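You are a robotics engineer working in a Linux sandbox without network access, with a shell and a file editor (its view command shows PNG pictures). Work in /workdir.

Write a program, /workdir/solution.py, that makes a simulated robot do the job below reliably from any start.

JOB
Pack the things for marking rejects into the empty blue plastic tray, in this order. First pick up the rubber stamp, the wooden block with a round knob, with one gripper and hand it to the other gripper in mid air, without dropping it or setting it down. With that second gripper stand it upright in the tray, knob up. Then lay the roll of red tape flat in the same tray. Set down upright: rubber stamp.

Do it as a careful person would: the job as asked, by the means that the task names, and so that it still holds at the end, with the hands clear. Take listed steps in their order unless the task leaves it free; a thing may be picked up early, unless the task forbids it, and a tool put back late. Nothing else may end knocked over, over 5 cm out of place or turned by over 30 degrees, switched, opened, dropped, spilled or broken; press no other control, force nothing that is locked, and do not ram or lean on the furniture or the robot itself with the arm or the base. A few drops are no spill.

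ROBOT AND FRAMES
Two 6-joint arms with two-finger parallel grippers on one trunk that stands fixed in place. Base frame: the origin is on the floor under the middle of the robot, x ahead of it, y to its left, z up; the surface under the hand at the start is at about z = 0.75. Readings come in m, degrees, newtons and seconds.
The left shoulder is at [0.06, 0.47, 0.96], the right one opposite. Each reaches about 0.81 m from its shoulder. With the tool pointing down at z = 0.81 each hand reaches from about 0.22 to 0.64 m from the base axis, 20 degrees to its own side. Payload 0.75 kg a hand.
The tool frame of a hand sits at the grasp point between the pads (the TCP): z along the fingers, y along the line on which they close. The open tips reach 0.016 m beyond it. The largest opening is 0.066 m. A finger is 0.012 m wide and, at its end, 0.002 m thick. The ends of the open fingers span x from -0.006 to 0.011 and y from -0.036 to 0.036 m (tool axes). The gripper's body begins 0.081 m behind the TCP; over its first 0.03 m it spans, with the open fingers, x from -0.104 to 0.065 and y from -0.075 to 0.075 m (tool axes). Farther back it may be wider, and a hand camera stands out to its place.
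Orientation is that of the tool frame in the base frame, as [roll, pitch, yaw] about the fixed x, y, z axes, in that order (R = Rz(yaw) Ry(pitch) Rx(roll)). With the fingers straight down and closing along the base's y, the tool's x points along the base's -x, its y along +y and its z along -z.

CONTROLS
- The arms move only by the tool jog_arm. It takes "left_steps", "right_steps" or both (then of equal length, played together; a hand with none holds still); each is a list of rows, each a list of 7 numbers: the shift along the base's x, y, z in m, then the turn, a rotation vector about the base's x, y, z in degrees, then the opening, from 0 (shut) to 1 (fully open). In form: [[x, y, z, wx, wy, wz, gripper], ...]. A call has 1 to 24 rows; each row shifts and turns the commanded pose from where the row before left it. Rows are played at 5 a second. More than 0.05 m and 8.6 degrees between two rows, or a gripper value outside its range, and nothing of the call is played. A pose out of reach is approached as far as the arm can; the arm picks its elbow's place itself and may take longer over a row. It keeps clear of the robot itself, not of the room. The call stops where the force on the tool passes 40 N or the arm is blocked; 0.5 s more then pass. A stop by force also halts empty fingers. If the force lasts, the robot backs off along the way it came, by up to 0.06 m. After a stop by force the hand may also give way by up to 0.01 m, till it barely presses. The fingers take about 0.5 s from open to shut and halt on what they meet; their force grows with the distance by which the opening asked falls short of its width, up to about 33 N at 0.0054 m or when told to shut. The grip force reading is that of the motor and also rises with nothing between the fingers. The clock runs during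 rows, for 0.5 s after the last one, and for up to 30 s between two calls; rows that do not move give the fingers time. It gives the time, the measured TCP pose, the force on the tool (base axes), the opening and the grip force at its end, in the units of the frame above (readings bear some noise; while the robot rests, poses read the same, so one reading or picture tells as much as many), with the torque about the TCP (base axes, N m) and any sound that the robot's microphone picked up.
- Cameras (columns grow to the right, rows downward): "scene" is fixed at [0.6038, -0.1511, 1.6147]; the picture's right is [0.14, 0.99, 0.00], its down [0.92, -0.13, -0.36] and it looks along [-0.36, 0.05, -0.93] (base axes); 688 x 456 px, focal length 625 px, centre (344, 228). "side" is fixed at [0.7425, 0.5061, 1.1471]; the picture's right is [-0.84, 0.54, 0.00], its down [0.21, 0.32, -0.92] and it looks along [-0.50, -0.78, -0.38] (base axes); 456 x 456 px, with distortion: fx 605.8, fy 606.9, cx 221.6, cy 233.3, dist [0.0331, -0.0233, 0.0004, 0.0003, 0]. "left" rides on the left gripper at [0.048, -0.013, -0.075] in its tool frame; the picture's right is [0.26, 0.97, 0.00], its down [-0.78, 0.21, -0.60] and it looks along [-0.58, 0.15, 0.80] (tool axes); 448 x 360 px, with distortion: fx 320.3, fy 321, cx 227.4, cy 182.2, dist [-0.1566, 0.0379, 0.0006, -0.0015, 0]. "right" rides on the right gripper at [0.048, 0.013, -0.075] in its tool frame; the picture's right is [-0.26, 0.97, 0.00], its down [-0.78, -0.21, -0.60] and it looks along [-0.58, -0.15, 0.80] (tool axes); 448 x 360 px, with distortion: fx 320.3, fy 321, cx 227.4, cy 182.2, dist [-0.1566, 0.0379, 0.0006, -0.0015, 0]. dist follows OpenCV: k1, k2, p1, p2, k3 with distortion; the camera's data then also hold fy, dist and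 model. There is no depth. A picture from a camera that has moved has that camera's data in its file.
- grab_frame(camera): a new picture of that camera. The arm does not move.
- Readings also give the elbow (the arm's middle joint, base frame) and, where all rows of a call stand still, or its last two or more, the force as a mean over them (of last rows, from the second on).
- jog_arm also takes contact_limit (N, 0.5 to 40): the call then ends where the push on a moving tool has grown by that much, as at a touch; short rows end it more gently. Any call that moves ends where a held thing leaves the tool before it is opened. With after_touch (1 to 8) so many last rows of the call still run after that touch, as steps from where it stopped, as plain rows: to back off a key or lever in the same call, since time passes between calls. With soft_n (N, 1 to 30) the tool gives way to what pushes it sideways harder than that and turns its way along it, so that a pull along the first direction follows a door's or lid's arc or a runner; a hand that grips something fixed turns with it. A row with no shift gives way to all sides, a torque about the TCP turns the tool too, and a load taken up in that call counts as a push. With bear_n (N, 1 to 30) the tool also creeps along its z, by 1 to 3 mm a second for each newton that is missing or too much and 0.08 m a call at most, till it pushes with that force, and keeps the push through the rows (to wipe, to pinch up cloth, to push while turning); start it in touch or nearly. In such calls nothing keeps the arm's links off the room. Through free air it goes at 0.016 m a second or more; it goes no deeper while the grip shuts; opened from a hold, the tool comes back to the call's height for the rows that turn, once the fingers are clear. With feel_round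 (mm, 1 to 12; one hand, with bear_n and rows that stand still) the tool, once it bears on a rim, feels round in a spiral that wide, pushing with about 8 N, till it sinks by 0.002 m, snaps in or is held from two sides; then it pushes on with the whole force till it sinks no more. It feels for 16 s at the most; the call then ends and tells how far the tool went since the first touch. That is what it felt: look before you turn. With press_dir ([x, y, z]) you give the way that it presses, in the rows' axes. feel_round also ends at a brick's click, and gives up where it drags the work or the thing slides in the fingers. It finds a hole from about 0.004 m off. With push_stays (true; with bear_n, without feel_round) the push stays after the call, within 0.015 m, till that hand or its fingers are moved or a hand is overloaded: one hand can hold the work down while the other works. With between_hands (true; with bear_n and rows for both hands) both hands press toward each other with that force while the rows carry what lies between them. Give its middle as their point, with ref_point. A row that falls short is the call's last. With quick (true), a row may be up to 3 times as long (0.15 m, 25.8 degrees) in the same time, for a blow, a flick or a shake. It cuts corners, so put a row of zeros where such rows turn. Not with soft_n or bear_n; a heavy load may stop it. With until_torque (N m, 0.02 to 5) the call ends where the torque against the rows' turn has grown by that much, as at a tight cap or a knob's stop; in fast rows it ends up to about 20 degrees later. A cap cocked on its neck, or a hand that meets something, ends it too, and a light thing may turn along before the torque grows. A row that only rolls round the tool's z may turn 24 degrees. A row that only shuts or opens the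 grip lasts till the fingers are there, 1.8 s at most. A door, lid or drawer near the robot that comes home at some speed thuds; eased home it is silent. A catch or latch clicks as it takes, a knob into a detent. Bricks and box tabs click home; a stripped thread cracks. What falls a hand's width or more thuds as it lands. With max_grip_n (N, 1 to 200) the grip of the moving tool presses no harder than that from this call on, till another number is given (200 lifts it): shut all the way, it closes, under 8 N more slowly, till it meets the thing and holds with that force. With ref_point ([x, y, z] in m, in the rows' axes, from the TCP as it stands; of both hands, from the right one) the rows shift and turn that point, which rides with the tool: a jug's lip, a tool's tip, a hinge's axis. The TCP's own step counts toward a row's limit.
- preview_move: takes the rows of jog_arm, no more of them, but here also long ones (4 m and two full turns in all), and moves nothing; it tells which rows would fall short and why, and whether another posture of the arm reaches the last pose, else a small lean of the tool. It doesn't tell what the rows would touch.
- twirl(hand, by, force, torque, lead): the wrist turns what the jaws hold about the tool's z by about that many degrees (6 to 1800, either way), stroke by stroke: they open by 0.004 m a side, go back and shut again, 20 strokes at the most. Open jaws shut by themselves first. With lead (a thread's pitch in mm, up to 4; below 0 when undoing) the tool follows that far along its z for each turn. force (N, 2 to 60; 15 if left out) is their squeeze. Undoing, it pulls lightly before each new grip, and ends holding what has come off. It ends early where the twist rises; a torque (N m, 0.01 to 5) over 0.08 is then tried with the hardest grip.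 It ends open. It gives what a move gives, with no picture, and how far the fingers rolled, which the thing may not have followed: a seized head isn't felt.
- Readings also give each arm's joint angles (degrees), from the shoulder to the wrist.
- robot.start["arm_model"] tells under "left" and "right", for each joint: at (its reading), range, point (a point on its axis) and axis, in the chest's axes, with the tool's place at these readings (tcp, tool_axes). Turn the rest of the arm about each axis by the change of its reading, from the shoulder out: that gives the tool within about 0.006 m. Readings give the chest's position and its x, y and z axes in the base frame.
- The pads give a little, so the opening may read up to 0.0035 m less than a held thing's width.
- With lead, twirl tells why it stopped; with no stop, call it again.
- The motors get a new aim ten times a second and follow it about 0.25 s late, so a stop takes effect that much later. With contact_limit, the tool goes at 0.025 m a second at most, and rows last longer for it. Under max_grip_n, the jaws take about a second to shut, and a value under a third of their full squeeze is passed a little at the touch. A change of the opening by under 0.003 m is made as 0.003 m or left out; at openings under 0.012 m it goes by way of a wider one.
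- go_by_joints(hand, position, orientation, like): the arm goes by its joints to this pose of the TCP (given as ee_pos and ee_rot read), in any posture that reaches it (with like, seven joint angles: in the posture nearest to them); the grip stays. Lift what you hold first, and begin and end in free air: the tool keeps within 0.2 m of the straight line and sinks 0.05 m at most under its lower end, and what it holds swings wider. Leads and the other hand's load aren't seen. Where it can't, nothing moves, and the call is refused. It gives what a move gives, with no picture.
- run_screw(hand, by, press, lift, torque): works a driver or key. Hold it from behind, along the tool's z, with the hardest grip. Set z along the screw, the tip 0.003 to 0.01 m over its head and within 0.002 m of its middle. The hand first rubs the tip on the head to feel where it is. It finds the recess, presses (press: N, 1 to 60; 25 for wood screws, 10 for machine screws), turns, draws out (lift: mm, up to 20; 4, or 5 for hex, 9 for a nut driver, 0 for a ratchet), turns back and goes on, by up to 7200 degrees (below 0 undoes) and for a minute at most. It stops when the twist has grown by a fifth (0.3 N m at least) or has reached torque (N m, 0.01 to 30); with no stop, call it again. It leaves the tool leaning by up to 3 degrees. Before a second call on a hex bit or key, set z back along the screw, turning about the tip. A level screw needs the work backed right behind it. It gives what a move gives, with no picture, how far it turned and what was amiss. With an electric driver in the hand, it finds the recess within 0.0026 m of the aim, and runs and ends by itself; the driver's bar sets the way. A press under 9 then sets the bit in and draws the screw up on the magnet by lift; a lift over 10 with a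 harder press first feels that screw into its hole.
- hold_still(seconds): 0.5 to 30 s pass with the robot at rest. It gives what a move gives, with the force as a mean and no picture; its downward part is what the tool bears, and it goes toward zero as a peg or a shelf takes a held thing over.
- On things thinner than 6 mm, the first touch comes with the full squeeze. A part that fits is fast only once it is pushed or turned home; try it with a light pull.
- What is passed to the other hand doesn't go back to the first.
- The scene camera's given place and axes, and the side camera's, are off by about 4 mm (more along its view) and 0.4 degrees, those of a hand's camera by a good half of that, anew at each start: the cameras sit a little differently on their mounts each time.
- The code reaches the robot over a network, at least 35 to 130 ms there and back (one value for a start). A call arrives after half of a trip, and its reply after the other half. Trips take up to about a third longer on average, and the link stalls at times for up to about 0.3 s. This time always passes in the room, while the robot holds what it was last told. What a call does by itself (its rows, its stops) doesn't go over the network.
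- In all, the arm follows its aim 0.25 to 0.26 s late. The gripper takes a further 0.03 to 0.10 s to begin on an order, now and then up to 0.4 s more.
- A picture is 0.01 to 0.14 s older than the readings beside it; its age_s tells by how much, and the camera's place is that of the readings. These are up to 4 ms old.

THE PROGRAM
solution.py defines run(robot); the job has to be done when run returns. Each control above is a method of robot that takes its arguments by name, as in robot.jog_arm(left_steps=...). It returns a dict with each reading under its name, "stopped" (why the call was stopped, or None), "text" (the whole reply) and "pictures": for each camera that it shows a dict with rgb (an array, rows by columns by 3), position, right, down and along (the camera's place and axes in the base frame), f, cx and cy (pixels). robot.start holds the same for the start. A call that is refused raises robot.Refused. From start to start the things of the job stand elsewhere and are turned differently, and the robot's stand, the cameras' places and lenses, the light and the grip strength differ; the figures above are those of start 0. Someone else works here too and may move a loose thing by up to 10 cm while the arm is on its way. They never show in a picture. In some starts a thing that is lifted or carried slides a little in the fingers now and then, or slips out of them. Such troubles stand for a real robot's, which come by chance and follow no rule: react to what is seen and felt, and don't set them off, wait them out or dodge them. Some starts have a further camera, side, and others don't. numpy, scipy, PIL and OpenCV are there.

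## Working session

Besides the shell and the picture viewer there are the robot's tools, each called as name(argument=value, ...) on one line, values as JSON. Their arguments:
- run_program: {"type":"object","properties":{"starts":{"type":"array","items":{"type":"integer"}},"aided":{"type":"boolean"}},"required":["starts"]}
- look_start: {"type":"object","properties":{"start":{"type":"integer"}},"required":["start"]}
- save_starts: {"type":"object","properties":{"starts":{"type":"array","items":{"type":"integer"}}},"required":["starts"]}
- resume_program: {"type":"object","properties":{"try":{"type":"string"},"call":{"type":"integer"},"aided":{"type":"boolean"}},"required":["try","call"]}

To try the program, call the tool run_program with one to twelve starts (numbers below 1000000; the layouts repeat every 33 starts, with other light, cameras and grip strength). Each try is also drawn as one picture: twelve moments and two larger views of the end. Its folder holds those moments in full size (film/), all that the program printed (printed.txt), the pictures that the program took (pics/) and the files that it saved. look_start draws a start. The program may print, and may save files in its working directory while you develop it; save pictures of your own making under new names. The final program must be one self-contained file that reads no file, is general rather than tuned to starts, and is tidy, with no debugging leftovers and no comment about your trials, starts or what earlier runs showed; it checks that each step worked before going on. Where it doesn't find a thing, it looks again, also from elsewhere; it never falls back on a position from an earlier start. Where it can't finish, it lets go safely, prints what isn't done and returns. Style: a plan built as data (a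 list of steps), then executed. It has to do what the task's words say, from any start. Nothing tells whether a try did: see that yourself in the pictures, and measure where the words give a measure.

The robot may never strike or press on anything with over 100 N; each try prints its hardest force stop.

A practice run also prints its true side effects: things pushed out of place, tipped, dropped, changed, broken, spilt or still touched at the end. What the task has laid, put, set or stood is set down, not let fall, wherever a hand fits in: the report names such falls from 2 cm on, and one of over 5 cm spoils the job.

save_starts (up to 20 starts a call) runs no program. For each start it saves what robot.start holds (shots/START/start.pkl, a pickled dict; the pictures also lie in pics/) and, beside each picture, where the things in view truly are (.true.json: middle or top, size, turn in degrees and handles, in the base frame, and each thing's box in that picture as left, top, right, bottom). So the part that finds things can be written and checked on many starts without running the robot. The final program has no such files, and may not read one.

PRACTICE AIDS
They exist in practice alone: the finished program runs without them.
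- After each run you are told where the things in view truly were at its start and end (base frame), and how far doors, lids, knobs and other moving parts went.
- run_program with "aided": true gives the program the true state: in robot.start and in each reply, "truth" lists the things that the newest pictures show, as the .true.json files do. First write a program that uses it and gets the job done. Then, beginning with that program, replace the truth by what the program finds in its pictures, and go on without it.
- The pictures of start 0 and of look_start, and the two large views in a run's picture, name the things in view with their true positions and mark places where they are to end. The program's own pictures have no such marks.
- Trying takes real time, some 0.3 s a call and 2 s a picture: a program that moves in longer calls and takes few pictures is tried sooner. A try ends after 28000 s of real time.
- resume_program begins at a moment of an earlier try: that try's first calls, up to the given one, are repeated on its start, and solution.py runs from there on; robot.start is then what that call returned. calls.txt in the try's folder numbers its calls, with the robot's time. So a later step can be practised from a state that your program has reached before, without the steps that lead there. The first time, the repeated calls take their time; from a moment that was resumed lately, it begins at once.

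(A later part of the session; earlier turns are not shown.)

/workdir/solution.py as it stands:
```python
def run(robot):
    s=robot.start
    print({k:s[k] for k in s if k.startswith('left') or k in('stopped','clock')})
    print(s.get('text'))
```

resume_program(try="021_start34445", call=56)

```text
start 34445: the program ran to its end; ended at 83 s after 0 calls; force stops 0; side effects: stamp is still touched; picture: runs/024_start34445/film.png
truly, at the start (base frame, m): rubber stamp middle [0.553, -0.211, 0.789], turned 61.0 degrees; finished goods tray middle [0.552, -0.028, 0.765], turned -135.0 degrees; insulating tape middle [0.445, -0.19, 0.759], turned 136.0 degrees; flux cleaner spray trigger middle [0.63, -0.261, 0.93], turned to -0.0 degrees (shut 0.0, open 20.0); flux cleaner spray middle [0.608, -0.283, 0.862], turned -135.0 degrees; scouring sponge middle [0.325, -0.226, 0.766]; ink pad middle [0.488, -0.36, 0.758], turned -135.0 degrees; lot card middle [0.41, -0.113, 0.75], turned -135.0 degrees; soldering station plug middle [0.459, 0.008, 0.668], turned -135.0 degrees; battery tester switch middle [0.638, 0.099, 0.789], turned to -24.0 degrees (shut -24.0, open 24.0); battery tester plug middle [0.731, -0.151, 0.764], turned -135.0 degrees; battery tester cord middle [0.704, 0.011, 0.758]; battery tester middle [0.711, 0.158, 0.773], turned -120.0 degrees
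truly, at the end (base frame, m): rubber stamp middle [0.396, -0.123, 0.868], turned -90.0 degrees; finished goods tray middle [0.552, -0.028, 0.765], turned -135.0 degrees; insulating tape middle [0.445, -0.19, 0.759], turned 136.0 degrees; lot card middle [0.41, -0.113, 0.75], turned -135.0 degrees; scouring sponge middle [0.325, -0.226, 0.766]; flux cleaner spray middle [0.608, -0.283, 0.862], turned -135.0 degrees; ink pad middle [0.488, -0.36, 0.758], turned -135.0 degrees; flux cleaner spray trigger middle [0.63, -0.261, 0.93], turned to -0.0 degrees (shut 0.0, open 20.0); battery tester switch middle [0.638, 0.099, 0.789], turned to -24.0 degrees (shut -24.0, open 24.0); battery tester cord middle [0.704, 0.011, 0.758]; battery tester plug middle [0.731, -0.151, 0.764], turned -135.0 degrees; battery tester middle [0.711, 0.158, 0.773], turned -120.0 degrees
truly, parts that move: flux cleaner spray trigger turns from 0 (shut) to 20 (open) degrees: -0 at the start, -0 to -0 on the way, -0 at the end; battery tester switch turns from -24 (shut) to 24 (open) degrees: -24 at the start, -24 to -24 on the way, -24 at the end
{'stopped': None, 'clock': 82.8, 'left_ee_pos': [0.3988, -0.0943, 0.843], 'left_ee_rot': [168.2, 37.9, 83.8], 'left_ft_force': [7.5, -10.7, 1.3], 'left_torque': [0.3, 0.2, -0.21], 'left_opening': 0.0559, 'left_grip_force': 0.1, 'left_joint angles': [54.8, 48.2, 0.0, 64.9, 27.0, 32.6, -55.9], 'left_elbow': [0.212, 0.2549, 1.115], "left joints allow a turn about the tool's z of": [120.0, -230.0]}
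clock: 82.8
left_ee_pos: [0.3988, -0.0943, 0.843]
left_ee_rot: [168.2, 37.9, 83.8]
left_ft_force: [7.5, -10.7, 1.3]
left_torque: [0.3, 0.2, -0.21]
left_opening: 0.0559
left_grip_force: 0.1
left_joint angles: [54.8, 48.2, 0.0, 64.9, 27.0, 32.6, -55.9]
left_elbow: [0.212, 0.2549, 1.115]
right_ee_pos: [0.3879, -0.122, 0.8794]
right_ee_rot: [-174.1, 38.8, -16.1]
right_ft_force: [2.2, 1.5, -0.6]
right_torque: [-0.02, 0.09, 0.04]
right_opening: 0.0278
right_grip_force: 24.9
right_joint angles: [33.6, 43.3, 0.0, 66.9, 32.8, 92.1, -133.6]
right_elbow: [0.2669, -0.3319, 1.1379]
left joints allow a turn about the tool's z of: [120.0, -230.0]
chest position: [0.0001, -0.0002, 0.96]
chest axes: [[1.0, 0.0, 0.0], [0.0, 1.0, 0.0], [0.0, 0.0, 1.0]]
```

resume_program(try="021_start34445", call=57)

```text
start 34445: the program ran to its end; ended at 84 s after 0 calls; force stops 0; side effects: stamp is still touched; picture: runs/025_start34445/film.png
truly, at the start (base frame, m): rubber stamp middle [0.553, -0.211, 0.789], turned 61.0 degrees; finished goods tray middle [0.552, -0.028, 0.765], turned -135.0 degrees; insulating tape middle [0.445, -0.19, 0.759], turned 136.0 degrees; flux cleaner spray trigger middle [0.63, -0.261, 0.93], turned to -0.0 degrees (shut 0.0, open 20.0); flux cleaner spray middle [0.608, -0.283, 0.862], turned -135.0 degrees; scouring sponge middle [0.325, -0.226, 0.766]; ink pad middle [0.488, -0.36, 0.758], turned -135.0 degrees; lot card middle [0.41, -0.113, 0.75], turned -135.0 degrees; soldering station plug middle [0.459, 0.008, 0.668], turned -135.0 degrees; battery tester switch middle [0.638, 0.099, 0.789], turned to -24.0 degrees (shut -24.0, open 24.0); battery tester plug middle [0.731, -0.151, 0.764], turned -135.0 degrees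; battery tester cord middle [0.704, 0.011, 0.758]; battery tester middle [0.711, 0.158, 0.773], turned -120.0 degrees
truly, at the end (base frame, m): rubber stamp middle [0.396, -0.123, 0.868], turned -90.0 degrees; finished goods tray middle [0.552, -0.028, 0.765], turned -135.0 degrees; insulating tape middle [0.445, -0.19, 0.759], turned 136.0 degrees; lot card middle [0.41, -0.113, 0.75], turned -135.0 degrees; scouring sponge middle [0.325, -0.226, 0.766]; flux cleaner spray middle [0.608, -0.283, 0.862], turned -135.0 degrees; ink pad middle [0.488, -0.36, 0.758], turned -135.0 degrees; flux cleaner spray trigger middle [0.63, -0.261, 0.93], turned to -0.0 degrees (shut 0.0, open 20.0); battery tester switch middle [0.638, 0.099, 0.789], turned to -24.0 degrees (shut -24.0, open 24.0); battery tester cord middle [0.704, 0.011, 0.758]; battery tester plug middle [0.731, -0.151, 0.764], turned -135.0 degrees; battery tester middle [0.711, 0.158, 0.773], turned -120.0 degrees
truly, parts that move: flux cleaner spray trigger turns from 0 (shut) to 20 (open) degrees: -0 at the start, -0 to -0 on the way, -0 at the end; battery tester switch turns from -24 (shut) to 24 (open) degrees: -24 at the start, -24 to -24 on the way, -24 at the end
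{'stopped': None, 'clock': 83.5, 'left_ee_pos': [0.3992, -0.0934, 0.8419], 'left_ee_rot': [168.5, 37.9, 84.4], 'left_ft_force': [-1.0, -0.1, -1.5], 'left_torque': [0.17, 0.01, -0.11], 'left_opening': 0.0559, 'left_grip_force': 0.1, 'left_joint angles': [54.7, 48.2, 0.0, 65.1, 26.9, 32.4, -55.4], 'left_elbow': [0.212, 0.2549, 1.115], "left joints allow a turn about the tool's z of": [120.0, -230.0]}
clock: 83.5
left_ee_pos: [0.3992, -0.0934, 0.8419]
left_ee_rot: [168.5, 37.9, 84.4]
left_ft_force: [-1.0, -0.1, -1.5]
left_torque: [0.17, 0.01, -0.11]
left_opening: 0.0559
left_grip_force: 0.1
left_joint angles: [54.7, 48.2, 0.0, 65.1, 26.9, 32.4, -55.4]
left_elbow: [0.212, 0.2549, 1.115]
right_ee_pos: [0.3879, -0.122, 0.8794]
right_ee_rot: [-174.1, 38.8, -16.1]
right_ft_force: [2.0, 1.4, -0.6]
right_torque: [-0.02, 0.09, 0.04]
right_opening: 0.0278
right_grip_force: 24.9
right_joint angles: [33.6, 43.3, 0.0, 66.9, 32.8, 92.1, -133.6]
right_elbow: [0.2669, -0.3319, 1.1379]
left joints allow a turn about the tool's z of: [120.0, -230.0]
chest position: [0.0001, -0.0002, 0.96]
chest axes: [[1.0, 0.0, 0.0], [0.0, 1.0, 0.0], [0.0, 0.0, 1.0]]
```

```bash
cd /workdir; cp dev/clean_021.py solution.py; md5sum solution.py runs/021_start34445/solution.py
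```

```text
8deef5cb14afb6adf31a55cbafd12a57  solution.py
8deef5cb14afb6adf31a55cbafd12a57  runs/021_start34445/solution.py
```

run_program(starts=[215550,226441,133212,264581,656409,36352,126820,849588,148521,599008,399203,94948])

```text
start 215550: the program ran to its end; ended at 240 s after 158 calls; force stops 0; side effects: none; picture: runs/026_start215550/film.png
truly, at the start (base frame, m): rubber stamp middle [0.559, -0.155, 0.789], turned 169.0 degrees; finished goods tray middle [0.552, 0.042, 0.765], turned -135.0 degrees; insulating tape middle [0.487, -0.081, 0.759], turned -53.0 degrees; scouring sponge middle [0.325, -0.155, 0.766]; flux cleaner spray trigger middle [0.63, -0.19, 0.93], turned to -0.0 degrees (shut 0.0, open 20.0); ink pad middle [0.488, -0.29, 0.758], turned -135.0 degrees; flux cleaner spray middle [0.608, -0.212, 0.862], turned -135.0 degrees; lot card middle [0.41, -0.042, 0.75], turned -135.0 degrees; soldering station plug middle [0.459, 0.079, 0.668], turned -135.0 degrees; battery tester switch middle [0.637, 0.17, 0.789], turned to -24.0 degrees (shut -24.0, open 24.0); battery tester plug middle [0.731, -0.08, 0.764], turned -135.0 degrees
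truly, at the end (base frame, m): rubber stamp middle [0.577, 0.011, 0.791], turned -59.0 degrees; finished goods tray middle [0.552, 0.042, 0.765], turned -135.0 degrees; insulating tape middle [0.511, 0.049, 0.762], turned -33.0 degrees; scouring sponge middle [0.325, -0.155, 0.766]; ink pad middle [0.488, -0.29, 0.758], turned -135.0 degrees; flux cleaner spray trigger middle [0.63, -0.19, 0.93], turned to -0.0 degrees (shut 0.0, open 20.0); flux cleaner spray middle [0.608, -0.212, 0.862], turned -135.0 degrees; battery tester switch middle [0.637, 0.17, 0.789], turned to -24.0 degrees (shut -24.0, open 24.0); lot card middle [0.41, -0.042, 0.75], turned -135.0 degrees
truly, parts that move: flux cleaner spray trigger turns from 0 (shut) to 20 (open) degrees: -0 at the start, -0 to -0 on the way, -0 at the end; battery tester switch turns from -24 (shut) to 24 (open) degrees: -24 at the start, -24 to -24 on the way, -24 at the end; battery tester spring contact slides from 0 (shut) to 6 (open) mm: -0 at the start, -0 to -0 on the way, -0 at the end
find the things on the bench
pick up the stamp with the right hand
hand the stamp to the left hand
stand the stamp in the tray
pick up the tape
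lay the tape in the tray
Done: the stamp stands in the tray and the tape lies beside it.

start 226441: the program ran to its end; ended at 270 s after 165 calls; force stops 0; side effects: none; picture: runs/026_start226441/film.png
truly, at the start (base frame, m): rubber stamp middle [0.562, -0.103, 0.789], turned -16.0 degrees; finished goods tray middle [0.548, 0.088, 0.765], turned 51.0 degrees; insulating tape middle [0.447, -0.14, 0.759], turned -33.0 degrees; scouring sponge middle [0.325, -0.156, 0.766]; lot card middle [0.41, -0.042, 0.75], turned -135.0 degrees; flux cleaner spray trigger middle [0.63, -0.19, 0.93], turned to -0.0 degrees (shut 0.0, open 20.0); flux cleaner spray middle [0.608, -0.212, 0.862], turned -135.0 degrees; ink pad middle [0.488, -0.29, 0.758], turned -135.0 degrees; soldering station plug middle [0.459, 0.078, 0.668], turned -135.0 degrees; battery tester switch middle [0.638, 0.17, 0.789], turned to -24.0 degrees (shut -24.0, open 24.0); battery tester plug middle [0.731, -0.08, 0.764], turned -135.0 degrees; battery tester cord middle [0.703, 0.083, 0.758]
truly, at the end (base frame, m): rubber stamp middle [0.596, 0.072, 0.791], turned 155.0 degrees; finished goods tray middle [0.548, 0.087, 0.765], turned 51.0 degrees; insulating tape middle [0.49, 0.103, 0.762], turned 35.0 degrees; scouring sponge middle [0.325, -0.156, 0.766]; ink pad middle [0.488, -0.29, 0.758], turned -135.0 degrees; flux cleaner spray trigger middle [0.63, -0.19, 0.93], turned to -0.0 degrees (shut 0.0, open 20.0); flux cleaner spray middle [0.608, -0.212, 0.862], turned -135.0 degrees; battery tester switch middle [0.638, 0.17, 0.789], turned to -24.0 degrees (shut -24.0, open 24.0)
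truly, parts that move: flux cleaner spray trigger turns from 0 (shut) to 20 (open) degrees: -0 at the start, -0 to -0 on the way, -0 at the end; battery tester switch turns from -24 (shut) to 24 (open) degrees: -24 at the start, -24 to -24 on the way, -24 at the end; battery tester spring contact slides from 0 (shut) to 6 (open) mm: -0 at the start, -0 to -0 on the way, -0 at the end
find the things on the bench
pick up the stamp with the right hand
hand the stamp to the left hand
stand the stamp in the tray
pick up the tape
lay the tape in the tray
Done: the stamp stands in the tray and the tape lies beside it.

start 133212: the program ran to its end; ended at 260 s after 165 calls; force stops 0; side effects: none; picture: runs/026_start133212/film.png
truly, at the start (base frame, m): rubber stamp middle [0.53, -0.197, 0.789], turned -147.0 degrees; finished goods tray middle [0.482, -0.028, 0.765], turned -135.0 degrees; insulating tape middle [0.427, -0.15, 0.759], turned 63.0 degrees; flux cleaner spray trigger middle [0.559, -0.261, 0.93], turned to -0.0 degrees (shut 0.0, open 20.0); flux cleaner spray middle [0.537, -0.283, 0.862], turned -135.0 degrees; ink pad middle [0.417, -0.36, 0.758], turned -135.0 degrees; lot card middle [0.339, -0.113, 0.75], turned -135.0 degrees; scouring sponge middle [0.255, -0.226, 0.766]; battery tester switch middle [0.567, 0.099, 0.789], turned to -24.0 degrees (shut -24.0, open 24.0); soldering station plug middle [0.388, 0.008, 0.668], turned -135.0 degrees; battery tester plug middle [0.66, -0.151, 0.764], turned -135.0 degrees; battery tester cord middle [0.633, 0.011, 0.758]; battery tester middle [0.64, 0.158, 0.773], turned -120.0 degrees; battery tester spring contact middle [0.66, 0.145, 0.79], slid to -0.0 (shut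 0.0, open 0.006); yellow torch cover middle [0.759, 0.005, 0.81], turned 133.0 degrees; yellow torch cover middle [0.755, -0.001, 0.799], turned 133.0 degrees
truly, at the end (base frame, m): rubber stamp middle [0.515, -0.058, 0.791], turned -36.0 degrees; finished goods tray middle [0.482, -0.028, 0.765], turned -135.0 degrees; insulating tape middle [0.446, -0.011, 0.762], turned 65.0 degrees; flux cleaner spray trigger middle [0.559, -0.261, 0.93], turned to -0.0 degrees (shut 0.0, open 20.0); scouring sponge middle [0.255, -0.226, 0.766]; ink pad middle [0.417, -0.36, 0.758], turned -135.0 degrees; flux cleaner spray middle [0.537, -0.283, 0.862], turned -135.0 degrees; lot card middle [0.339, -0.113, 0.75], turned -135.0 degrees; battery tester switch middle [0.567, 0.099, 0.789], turned to -24.0 degrees (shut -24.0, open 24.0)
truly, parts that move: flux cleaner spray trigger turns from 0 (shut) to 20 (open) degrees: -0 at the start, -0 to -0 on the way, -0 at the end; battery tester switch turns from -24 (shut) to 24 (open) degrees: -24 at the start, -24 to -24 on the way, -24 at the end; battery tester spring contact slides from 0 (shut) to 6 (open) mm: -0 at the start, -0 to -0 on the way, -0 at the end
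find the things on the bench
pick up the stamp with the right hand
hand the stamp to the left hand
stand the stamp in the tray
pick up the tape
lay the tape in the tray
Done: the stamp stands in the tray and the tape lies beside it.

start 264581: the program ran to its end; ended at 309 s after 187 calls; force stops 0; side effects: none; picture: runs/026_start264581/film.png
truly, at the start (base frame, m): rubber stamp middle [0.489, -0.206, 0.789], turned 66.0 degrees; finished goods tray middle [0.482, -0.028, 0.765], turned -135.0 degrees; insulating tape middle [0.397, -0.178, 0.759], turned -33.0 degrees; flux cleaner spray trigger middle [0.559, -0.261, 0.93], turned to -0.0 degrees (shut 0.0, open 20.0); flux cleaner spray middle [0.537, -0.283, 0.862], turned -135.0 degrees; ink pad middle [0.417, -0.36, 0.758], turned -135.0 degrees; scouring sponge middle [0.255, -0.226, 0.766]; lot card middle [0.339, -0.113, 0.75], turned -135.0 degrees; battery tester switch middle [0.567, 0.099, 0.789], turned to -24.0 degrees (shut -24.0, open 24.0); soldering station plug middle [0.388, 0.008, 0.668], turned -135.0 degrees; battery tester cord middle [0.633, 0.011, 0.758]; battery tester plug middle [0.66, -0.151, 0.764], turned -135.0 degrees; battery tester spring contact middle [0.66, 0.145, 0.79], slid to -0.0 (shut 0.0, open 0.006); battery tester middle [0.64, 0.158, 0.773], turned -120.0 degrees
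truly, at the end (base frame, m): rubber stamp middle [0.524, -0.051, 0.791], turned -33.0 degrees; finished goods tray middle [0.482, -0.028, 0.765], turned -135.0 degrees; insulating tape middle [0.462, -0.008, 0.762], turned -20.0 degrees; flux cleaner spray trigger middle [0.559, -0.261, 0.93], turned to -0.0 degrees (shut 0.0, open 20.0); scouring sponge middle [0.255, -0.226, 0.766]; ink pad middle [0.417, -0.36, 0.758], turned -135.0 degrees; flux cleaner spray middle [0.537, -0.283, 0.862], turned -135.0 degrees; lot card middle [0.339, -0.113, 0.75], turned -135.0 degrees; battery tester switch middle [0.567, 0.099, 0.789], turned to -24.0 degrees (shut -24.0, open 24.0)
truly, parts that move: flux cleaner spray trigger turns from 0 (shut) to 20 (open) degrees: -0 at the start, -0 to -0 on the way, -0 at the end; battery tester switch turns from -24 (shut) to 24 (open) degrees: -24 at the start, -24 to -24 on the way, -24 at the end; battery tester spring contact slides from 0 (shut) to 6 (open) mm: -0 at the start, -0 to -0 on the way, -0 at the end
find the things on the bench
pick up the stamp with the right hand
hand the stamp to the left hand
stand the stamp in the tray
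pick up the tape
lay the tape in the tray
Done: the stamp stands in the tray and the tape lies beside it.

start 656409: the program ran to its end; ended at 290 s after 174 calls; force stops 0; side effects: none; picture: runs/026_start656409/film.png
truly, at the start (base frame, m): rubber stamp middle [0.584, -0.184, 0.789], turned 38.0 degrees; finished goods tray middle [0.482, -0.028, 0.765], turned -135.0 degrees; insulating tape middle [0.467, -0.239, 0.759], turned -163.0 degrees; flux cleaner spray trigger middle [0.559, -0.261, 0.93], turned to -0.0 degrees (shut 0.0, open 20.0); flux cleaner spray middle [0.537, -0.283, 0.862], turned -135.0 degrees; ink pad middle [0.417, -0.36, 0.758], turned -135.0 degrees; lot card middle [0.339, -0.113, 0.75], turned -135.0 degrees; scouring sponge middle [0.255, -0.226, 0.766]; battery tester switch middle [0.567, 0.099, 0.789], turned to -24.0 degrees (shut -24.0, open 24.0); soldering station plug middle [0.388, 0.008, 0.668], turned -135.0 degrees; battery tester plug middle [0.66, -0.151, 0.764], turned -135.0 degrees
truly, at the end (base frame, m): rubber stamp middle [0.525, -0.047, 0.791], turned 144.0 degrees; finished goods tray middle [0.482, -0.029, 0.765], turned -135.0 degrees; insulating tape middle [0.453, 0.0, 0.762], turned -122.0 degrees; flux cleaner spray trigger middle [0.559, -0.261, 0.93], turned to -0.0 degrees (shut 0.0, open 20.0); scouring sponge middle [0.255, -0.226, 0.766]; ink pad middle [0.417, -0.36, 0.758], turned -135.0 degrees; flux cleaner spray middle [0.537, -0.283, 0.862], turned -135.0 degrees; lot card middle [0.339, -0.113, 0.75], turned -135.0 degrees; battery tester switch middle [0.567, 0.099, 0.789], turned to -24.0 degrees (shut -24.0, open 24.0)
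truly, parts that move: flux cleaner spray trigger turns from 0 (shut) to 20 (open) degrees: -0 at the start, -0 to -0 on the way, -0 at the end; battery tester switch turns from -24 (shut) to 24 (open) degrees: -24 at the start, -24 to -24 on the way, -24 at the end; battery tester spring contact slides from 0 (shut) to 6 (open) mm: -0 at the start, -0 to -0 on the way, -0 at the end
find the things on the bench
pick up the stamp with the right hand
hand the stamp to the left hand
stand the stamp in the tray
pick up the tape
lay the tape in the tray
Done: the stamp stands in the tray and the tape lies beside it.

start 36352: the program ran to its end; ended at 281 s after 179 calls; force stops 0; side effects: none; picture: runs/026_start36352/film.png
truly, at the start (base frame, m): rubber stamp middle [0.487, -0.209, 0.789], turned -37.0 degrees; finished goods tray middle [0.503, 0.025, 0.765], turned -123.0 degrees; insulating tape middle [0.392, -0.164, 0.759], turned 128.0 degrees; flux cleaner spray trigger middle [0.594, -0.226, 0.93], turned to -0.0 degrees (shut 0.0, open 20.0); flux cleaner spray middle [0.573, -0.247, 0.862], turned -135.0 degrees; ink pad middle [0.452, -0.325, 0.758], turned -135.0 degrees; scouring sponge middle [0.29, -0.191, 0.766]; battery tester switch middle [0.602, 0.135, 0.789], turned to -24.0 degrees (shut -24.0, open 24.0); lot card middle [0.375, -0.078, 0.75], turned -135.0 degrees; soldering station plug middle [0.424, 0.043, 0.668], turned -135.0 degrees; battery tester cord middle [0.669, 0.048, 0.757]; battery tester middle [0.675, 0.193, 0.773], turned -120.0 degrees; battery tester spring contact middle [0.695, 0.18, 0.79], slid to -0.0 (shut 0.0, open 0.006); battery tester plug middle [0.695, -0.116, 0.764], turned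 -135.0 degrees; yellow torch cover middle [0.794, 0.04, 0.81], turned 133.0 degrees; yellow torch cover middle [0.79, 0.034, 0.799], turned 133.0 degrees
truly, at the end (base frame, m): rubber stamp middle [0.538, -0.009, 0.791], turned 151.0 degrees; finished goods tray middle [0.503, 0.025, 0.765], turned -123.0 degrees; insulating tape middle [0.464, 0.03, 0.762], turned 162.0 degrees; scouring sponge middle [0.29, -0.191, 0.766]; ink pad middle [0.452, -0.325, 0.758], turned -135.0 degrees; flux cleaner spray trigger middle [0.594, -0.226, 0.93], turned to -0.0 degrees (shut 0.0, open 20.0); flux cleaner spray middle [0.573, -0.247, 0.862], turned -135.0 degrees; lot card middle [0.375, -0.078, 0.75], turned -135.0 degrees; battery tester switch middle [0.602, 0.135, 0.789], turned to -24.0 degrees (shut -24.0, open 24.0)
truly, parts that move: flux cleaner spray trigger turns from 0 (shut) to 20 (open) degrees: -0 at the start, -0 to -0 on the way, -0 at the end; battery tester switch turns from -24 (shut) to 24 (open) degrees: -24 at the start, -24 to -24 on the way, -24 at the end; battery tester spring contact slides from 0 (shut) to 6 (open) mm: -0 at the start, -0 to -0 on the way, -0 at the end
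find the things on the bench
pick up the stamp with the right hand
hand the stamp to the left hand
stand the stamp in the tray
pick up the tape
lay the tape in the tray
Done: the stamp stands in the tray and the tape lies beside it.

start 126820: the program ran to its end; ended at 261 s after 166 calls; force stops 0; side effects: none; picture: runs/026_start126820/film.png
truly, at the start (base frame, m): rubber stamp middle [0.506, -0.111, 0.789], turned 0.0 degrees; finished goods tray middle [0.552, 0.042, 0.765], turned -135.0 degrees; insulating tape middle [0.443, -0.161, 0.759], turned -138.0 degrees; scouring sponge middle [0.325, -0.155, 0.766]; lot card middle [0.41, -0.042, 0.75], turned -135.0 degrees; flux cleaner spray trigger middle [0.63, -0.19, 0.93], turned to -0.0 degrees (shut 0.0, open 20.0); ink pad middle [0.488, -0.29, 0.758], turned -135.0 degrees; flux cleaner spray middle [0.608, -0.212, 0.862], turned -135.0 degrees; soldering station plug middle [0.459, 0.079, 0.668], turned -135.0 degrees; battery tester switch middle [0.637, 0.17, 0.789], turned to -24.0 degrees (shut -24.0, open 24.0); battery tester cord middle [0.704, 0.082, 0.758]
truly, at the end (base frame, m): rubber stamp middle [0.591, 0.012, 0.791], turned 138.0 degrees; finished goods tray middle [0.553, 0.042, 0.765], turned -135.0 degrees; insulating tape middle [0.506, 0.042, 0.762], turned -105.0 degrees; scouring sponge middle [0.325, -0.155, 0.766]; ink pad middle [0.488, -0.29, 0.758], turned -135.0 degrees; flux cleaner spray trigger middle [0.63, -0.19, 0.93], turned to -0.0 degrees (shut 0.0, open 20.0); flux cleaner spray middle [0.608, -0.212, 0.862], turned -135.0 degrees; battery tester switch middle [0.637, 0.17, 0.789], turned to -24.0 degrees (shut -24.0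, open 24.0)
truly, parts that move: flux cleaner spray trigger turns from 0 (shut) to 20 (open) degrees: -0 at the start, -0 to -0 on the way, -0 at the end; battery tester switch turns from -24 (shut) to 24 (open) degrees: -24 at the start, -24 to -24 on the way, -24 at the end; battery tester spring contact slides from 0 (shut) to 6 (open) mm: -0 at the start, -0 to -0 on the way, -0 at the end
find the things on the bench
pick up the stamp with the right hand
hand the stamp to the left hand
stand the stamp in the tray
pick up the tape
lay the tape in the tray
Done: the stamp stands in the tray and the tape lies beside it.

start 849588: the program ran to its end; ended at 253 s after 158 calls; force stops 0; side effects: none; picture: runs/026_start849588/film.png
truly, at the start (base frame, m): rubber stamp middle [0.583, -0.152, 0.789], turned 37.0 degrees; finished goods tray middle [0.517, 0.007, 0.765], turned -135.0 degrees; insulating tape middle [0.409, -0.185, 0.759], turned -66.0 degrees; flux cleaner spray trigger middle [0.594, -0.226, 0.93], turned to -0.0 degrees (shut 0.0, open 20.0); scouring sponge middle [0.29, -0.191, 0.766]; flux cleaner spray middle [0.573, -0.247, 0.862], turned -135.0 degrees; lot card middle [0.375, -0.078, 0.75], turned -135.0 degrees; ink pad middle [0.452, -0.325, 0.758], turned -135.0 degrees; battery tester switch middle [0.602, 0.135, 0.789], turned to -24.0 degrees (shut -24.0, open 24.0); soldering station plug middle [0.424, 0.043, 0.668], turned -135.0 degrees; battery tester plug middle [0.695, -0.115, 0.764], turned -135.0 degrees; battery tester cord middle [0.668, 0.047, 0.758]; battery tester middle [0.675, 0.193, 0.773], turned -120.0 degrees; battery tester spring contact middle [0.695, 0.18, 0.79], slid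 to -0.0 (shut 0.0, open 0.006)
truly, at the end (base frame, m): rubber stamp middle [0.561, -0.013, 0.791], turned 150.0 degrees; finished goods tray middle [0.518, 0.007, 0.765], turned -135.0 degrees; insulating tape middle [0.476, 0.02, 0.762], turned -29.0 degrees; scouring sponge middle [0.29, -0.191, 0.766]; ink pad middle [0.452, -0.325, 0.758], turned -135.0 degrees; flux cleaner spray trigger middle [0.594, -0.226, 0.93], turned to -0.0 degrees (shut 0.0, open 20.0); flux cleaner spray middle [0.573, -0.247, 0.862], turned -135.0 degrees; lot card middle [0.375, -0.078, 0.75], turned -135.0 degrees; battery tester switch middle [0.602, 0.135, 0.789], turned to -24.0 degrees (shut -24.0, open 24.0)
truly, parts that move: flux cleaner spray trigger turns from 0 (shut) to 20 (open) degrees: -0 at the start, -0 to -0 on the way, -0 at the end; battery tester switch turns from -24 (shut) to 24 (open) degrees: -24 at the start, -24 to -24 on the way, -24 at the end; battery tester spring contact slides from 0 (shut) to 6 (open) mm: -0 at the start, -0 to -0 on the way, -0 at the end
find the things on the bench
pick up the stamp with the right hand
hand the stamp to the left hand
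stand the stamp in the tray
pick up the tape
lay the tape in the tray
Done: the stamp stands in the tray and the tape lies beside it.

start 148521: the program ran to its end; ended at 298 s after 182 calls; force stops 0; side effects: none; picture: runs/026_start148521/film.png
truly, at the start (base frame, m): rubber stamp middle [0.529, -0.16, 0.789], turned -29.0 degrees; finished goods tray middle [0.565, -0.029, 0.765], turned 39.0 degrees; insulating tape middle [0.441, -0.217, 0.759], turned -114.0 degrees; flux cleaner spray trigger middle [0.63, -0.261, 0.93], turned to -0.0 degrees (shut 0.0, open 20.0); scouring sponge middle [0.325, -0.226, 0.766]; ink pad middle [0.488, -0.36, 0.758], turned -135.0 degrees; flux cleaner spray middle [0.608, -0.283, 0.862], turned -135.0 degrees; lot card middle [0.41, -0.113, 0.75], turned -135.0 degrees; battery tester switch middle [0.638, 0.099, 0.789], turned to -24.0 degrees (shut -24.0, open 24.0); soldering station plug middle [0.459, 0.008, 0.668], turned -135.0 degrees
truly, at the end (base frame, m): rubber stamp middle [0.568, 0.014, 0.791], turned 135.0 degrees; finished goods tray middle [0.565, -0.029, 0.765], turned 39.0 degrees; insulating tape middle [0.571, -0.064, 0.762], turned -105.0 degrees; scouring sponge middle [0.325, -0.226, 0.766]; ink pad middle [0.488, -0.36, 0.758], turned -135.0 degrees; flux cleaner spray trigger middle [0.63, -0.261, 0.93], turned to -0.0 degrees (shut 0.0, open 20.0); flux cleaner spray middle [0.608, -0.283, 0.862], turned -135.0 degrees; lot card middle [0.41, -0.113, 0.75], turned -135.0 degrees
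truly, parts that move: flux cleaner spray trigger turns from 0 (shut) to 20 (open) degrees: -0 at the start, -0 to -0 on the way, -0 at the end; battery tester switch turns from -24 (shut) to 24 (open) degrees: -24 at the start, -24 to -24 on the way, -24 at the end; battery tester spring contact slides from 0 (shut) to 6 (open) mm: -0 at the start, -0 to -0 on the way, -0 at the end
find the things on the bench
pick up the stamp with the right hand
hand the stamp to the left hand
stand the stamp in the tray
pick up the tape
lay the tape in the tray
Done: the stamp stands in the tray and the tape lies beside it.

start 599008: the program ran to its end; ended at 266 s after 168 calls; force stops 0; side effects: none; picture: runs/026_start599008/film.png
truly, at the start (base frame, m): rubber stamp middle [0.515, -0.169, 0.789], turned 155.0 degrees; finished goods tray middle [0.505, 0.034, 0.765], turned -125.0 degrees; insulating tape middle [0.406, -0.181, 0.759], turned -105.0 degrees; flux cleaner spray trigger middle [0.594, -0.226, 0.93], turned to -0.0 degrees (shut 0.0, open 20.0); flux cleaner spray middle [0.573, -0.247, 0.862], turned -135.0 degrees; ink pad middle [0.452, -0.325, 0.758], turned -135.0 degrees; scouring sponge middle [0.29, -0.191, 0.766]; lot card middle [0.375, -0.078, 0.75], turned -135.0 degrees; soldering station plug middle [0.424, 0.043, 0.668], turned -135.0 degrees; battery tester switch middle [0.602, 0.135, 0.789], turned to -24.0 degrees (shut -24.0, open 24.0); battery tester plug middle [0.695, -0.116, 0.764], turned -135.0 degrees; battery tester cord middle [0.668, 0.049, 0.757]; battery tester middle [0.675, 0.193, 0.773], turned -120.0 degrees; battery tester spring contact middle [0.695, 0.18, 0.79], slid to -0.0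 (shut 0.0, open 0.006)
truly, at the end (base frame, m): rubber stamp middle [0.554, 0.018, 0.791], turned -18.0 degrees; finished goods tray middle [0.505, 0.034, 0.765], turned -125.0 degrees; insulating tape middle [0.468, 0.038, 0.762], turned -60.0 degrees; scouring sponge middle [0.29, -0.191, 0.766]; ink pad middle [0.452, -0.325, 0.758], turned -135.0 degrees; flux cleaner spray trigger middle [0.594, -0.226, 0.93], turned to -0.0 degrees (shut 0.0, open 20.0); flux cleaner spray middle [0.573, -0.247, 0.862], turned -135.0 degrees; lot card middle [0.375, -0.078, 0.75], turned -135.0 degrees; battery tester switch middle [0.602, 0.135, 0.789], turned to -24.0 degrees (shut -24.0, open 24.0)
truly, parts that move: flux cleaner spray trigger turns from 0 (shut) to 20 (open) degrees: -0 at the start, -0 to -0 on the way, -0 at the end; battery tester switch turns from -24 (shut) to 24 (open) degrees: -24 at the start, -24 to -24 on the way, -24 at the end; battery tester spring contact slides from 0 (shut) to 6 (open) mm: -0 at the start, -0 to -0 on the way, -0 at the end
find the things on the bench
pick up the stamp with the right hand
hand the stamp to the left hand
stand the stamp in the tray
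pick up the tape
lay the tape in the tray
Done: the stamp stands in the tray and the tape lies beside it.

start 399203: the program ran to its end; ended at 259 s after 165 calls; force stops 0; side effects: none; picture: runs/026_start399203/film.png
truly, at the start (base frame, m): rubber stamp middle [0.51, -0.22, 0.789], turned 52.0 degrees; finished goods tray middle [0.525, 0.031, 0.765], turned 40.0 degrees; insulating tape middle [0.424, -0.156, 0.759], turned -135.0 degrees; scouring sponge middle [0.29, -0.191, 0.766]; flux cleaner spray trigger middle [0.594, -0.226, 0.93], turned to -0.0 degrees (shut 0.0, open 20.0); lot card middle [0.375, -0.078, 0.75], turned -135.0 degrees; flux cleaner spray middle [0.573, -0.247, 0.862], turned -135.0 degrees; ink pad middle [0.452, -0.325, 0.758], turned -135.0 degrees; soldering station plug middle [0.424, 0.043, 0.668], turned -135.0 degrees; battery tester switch middle [0.602, 0.135, 0.789], turned to -24.0 degrees (shut -24.0, open 24.0)
truly, at the end (base frame, m): rubber stamp middle [0.558, -0.006, 0.791], turned 120.0 degrees; finished goods tray middle [0.525, 0.031, 0.765], turned 40.0 degrees; insulating tape middle [0.488, 0.047, 0.762], turned -88.0 degrees; scouring sponge middle [0.29, -0.191, 0.766]; ink pad middle [0.452, -0.325, 0.758], turned -135.0 degrees; flux cleaner spray trigger middle [0.594, -0.226, 0.93], turned to -0.0 degrees (shut 0.0, open 20.0); flux cleaner spray middle [0.573, -0.247, 0.862], turned -135.0 degrees; lot card middle [0.375, -0.078, 0.75], turned -135.0 degrees; battery tester switch middle [0.602, 0.135, 0.789], turned to -24.0 degrees (shut -24.0, open 24.0)
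truly, parts that move: flux cleaner spray trigger turns from 0 (shut) to 20 (open) degrees: -0 at the start, -0 to -0 on the way, -0 at the end; battery tester switch turns from -24 (shut) to 24 (open) degrees: -24 at the start, -24 to -24 on the way, -24 at the end; battery tester spring contact slides from 0 (shut) to 6 (open) mm: -0 at the start, -0 to -0 on the way, -0 at the end
find the things on the bench
pick up the stamp with the right hand
hand the stamp to the left hand
stand the stamp in the tray
pick up the tape
lay the tape in the tray
Done: the stamp stands in the tray and the tape lies beside it.

start 94948: the program ran to its end; ended at 274 s after 173 calls; force stops 0; side effects: none; picture: runs/026_start94948/film.png
truly, at the start (base frame, m): rubber stamp middle [0.594, -0.134, 0.789], turned -143.0 degrees; finished goods tray middle [0.517, 0.007, 0.765], turned -135.0 degrees; insulating tape middle [0.402, -0.175, 0.759], turned -70.0 degrees; flux cleaner spray trigger middle [0.594, -0.226, 0.93], turned to -0.0 degrees (shut 0.0, open 20.0); scouring sponge middle [0.29, -0.191, 0.766]; flux cleaner spray middle [0.573, -0.247, 0.862], turned -135.0 degrees; ink pad middle [0.452, -0.325, 0.758], turned -135.0 degrees; lot card middle [0.375, -0.078, 0.75], turned -135.0 degrees; battery tester switch middle [0.602, 0.135, 0.789], turned to -24.0 degrees (shut -24.0, open 24.0); soldering station plug middle [0.424, 0.043, 0.668], turned -135.0 degrees; battery tester cord middle [0.668, 0.047, 0.758]; battery tester middle [0.675, 0.193, 0.773], turned -120.0 degrees; battery tester spring contact middle [0.695, 0.18, 0.79], slid to -0.0 (shut 0.0, open 0.006); battery tester plug middle [0.695, -0.116, 0.764],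 turned -135.0 degrees
truly, at the end (base frame, m): rubber stamp middle [0.564, -0.013, 0.791], turned -26.0 degrees; finished goods tray middle [0.517, 0.007, 0.765], turned -135.0 degrees; insulating tape middle [0.504, 0.013, 0.762], turned -55.0 degrees; scouring sponge middle [0.29, -0.191, 0.766]; ink pad middle [0.452, -0.325, 0.758], turned -135.0 degrees; flux cleaner spray trigger middle [0.594, -0.226, 0.93], turned to -0.0 degrees (shut 0.0, open 20.0); flux cleaner spray middle [0.573, -0.247, 0.862], turned -135.0 degrees; lot card middle [0.375, -0.078, 0.75], turned -135.0 degrees; battery tester switch middle [0.602, 0.135, 0.789], turned to -24.0 degrees (shut -24.0, open 24.0)
truly, parts that move: flux cleaner spray trigger turns from 0 (shut) to 20 (open) degrees: -0 at the start, -0 to -0 on the way, -0 at the end; battery tester switch turns from -24 (shut) to 24 (open) degrees: -24 at the start, -24 to -24 on the way, -24 at the end; battery tester spring contact slides from 0 (shut) to 6 (open) mm: -0 at the start, -0 to -0 on the way, -0 at the end
find the things on the bench
pick up the stamp with the right hand
hand the stamp to the left hand
stand the stamp in the tray
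pick up the tape
lay the tape in the tray
Done: the stamp stands in the tray and the tape lies beside it.
```

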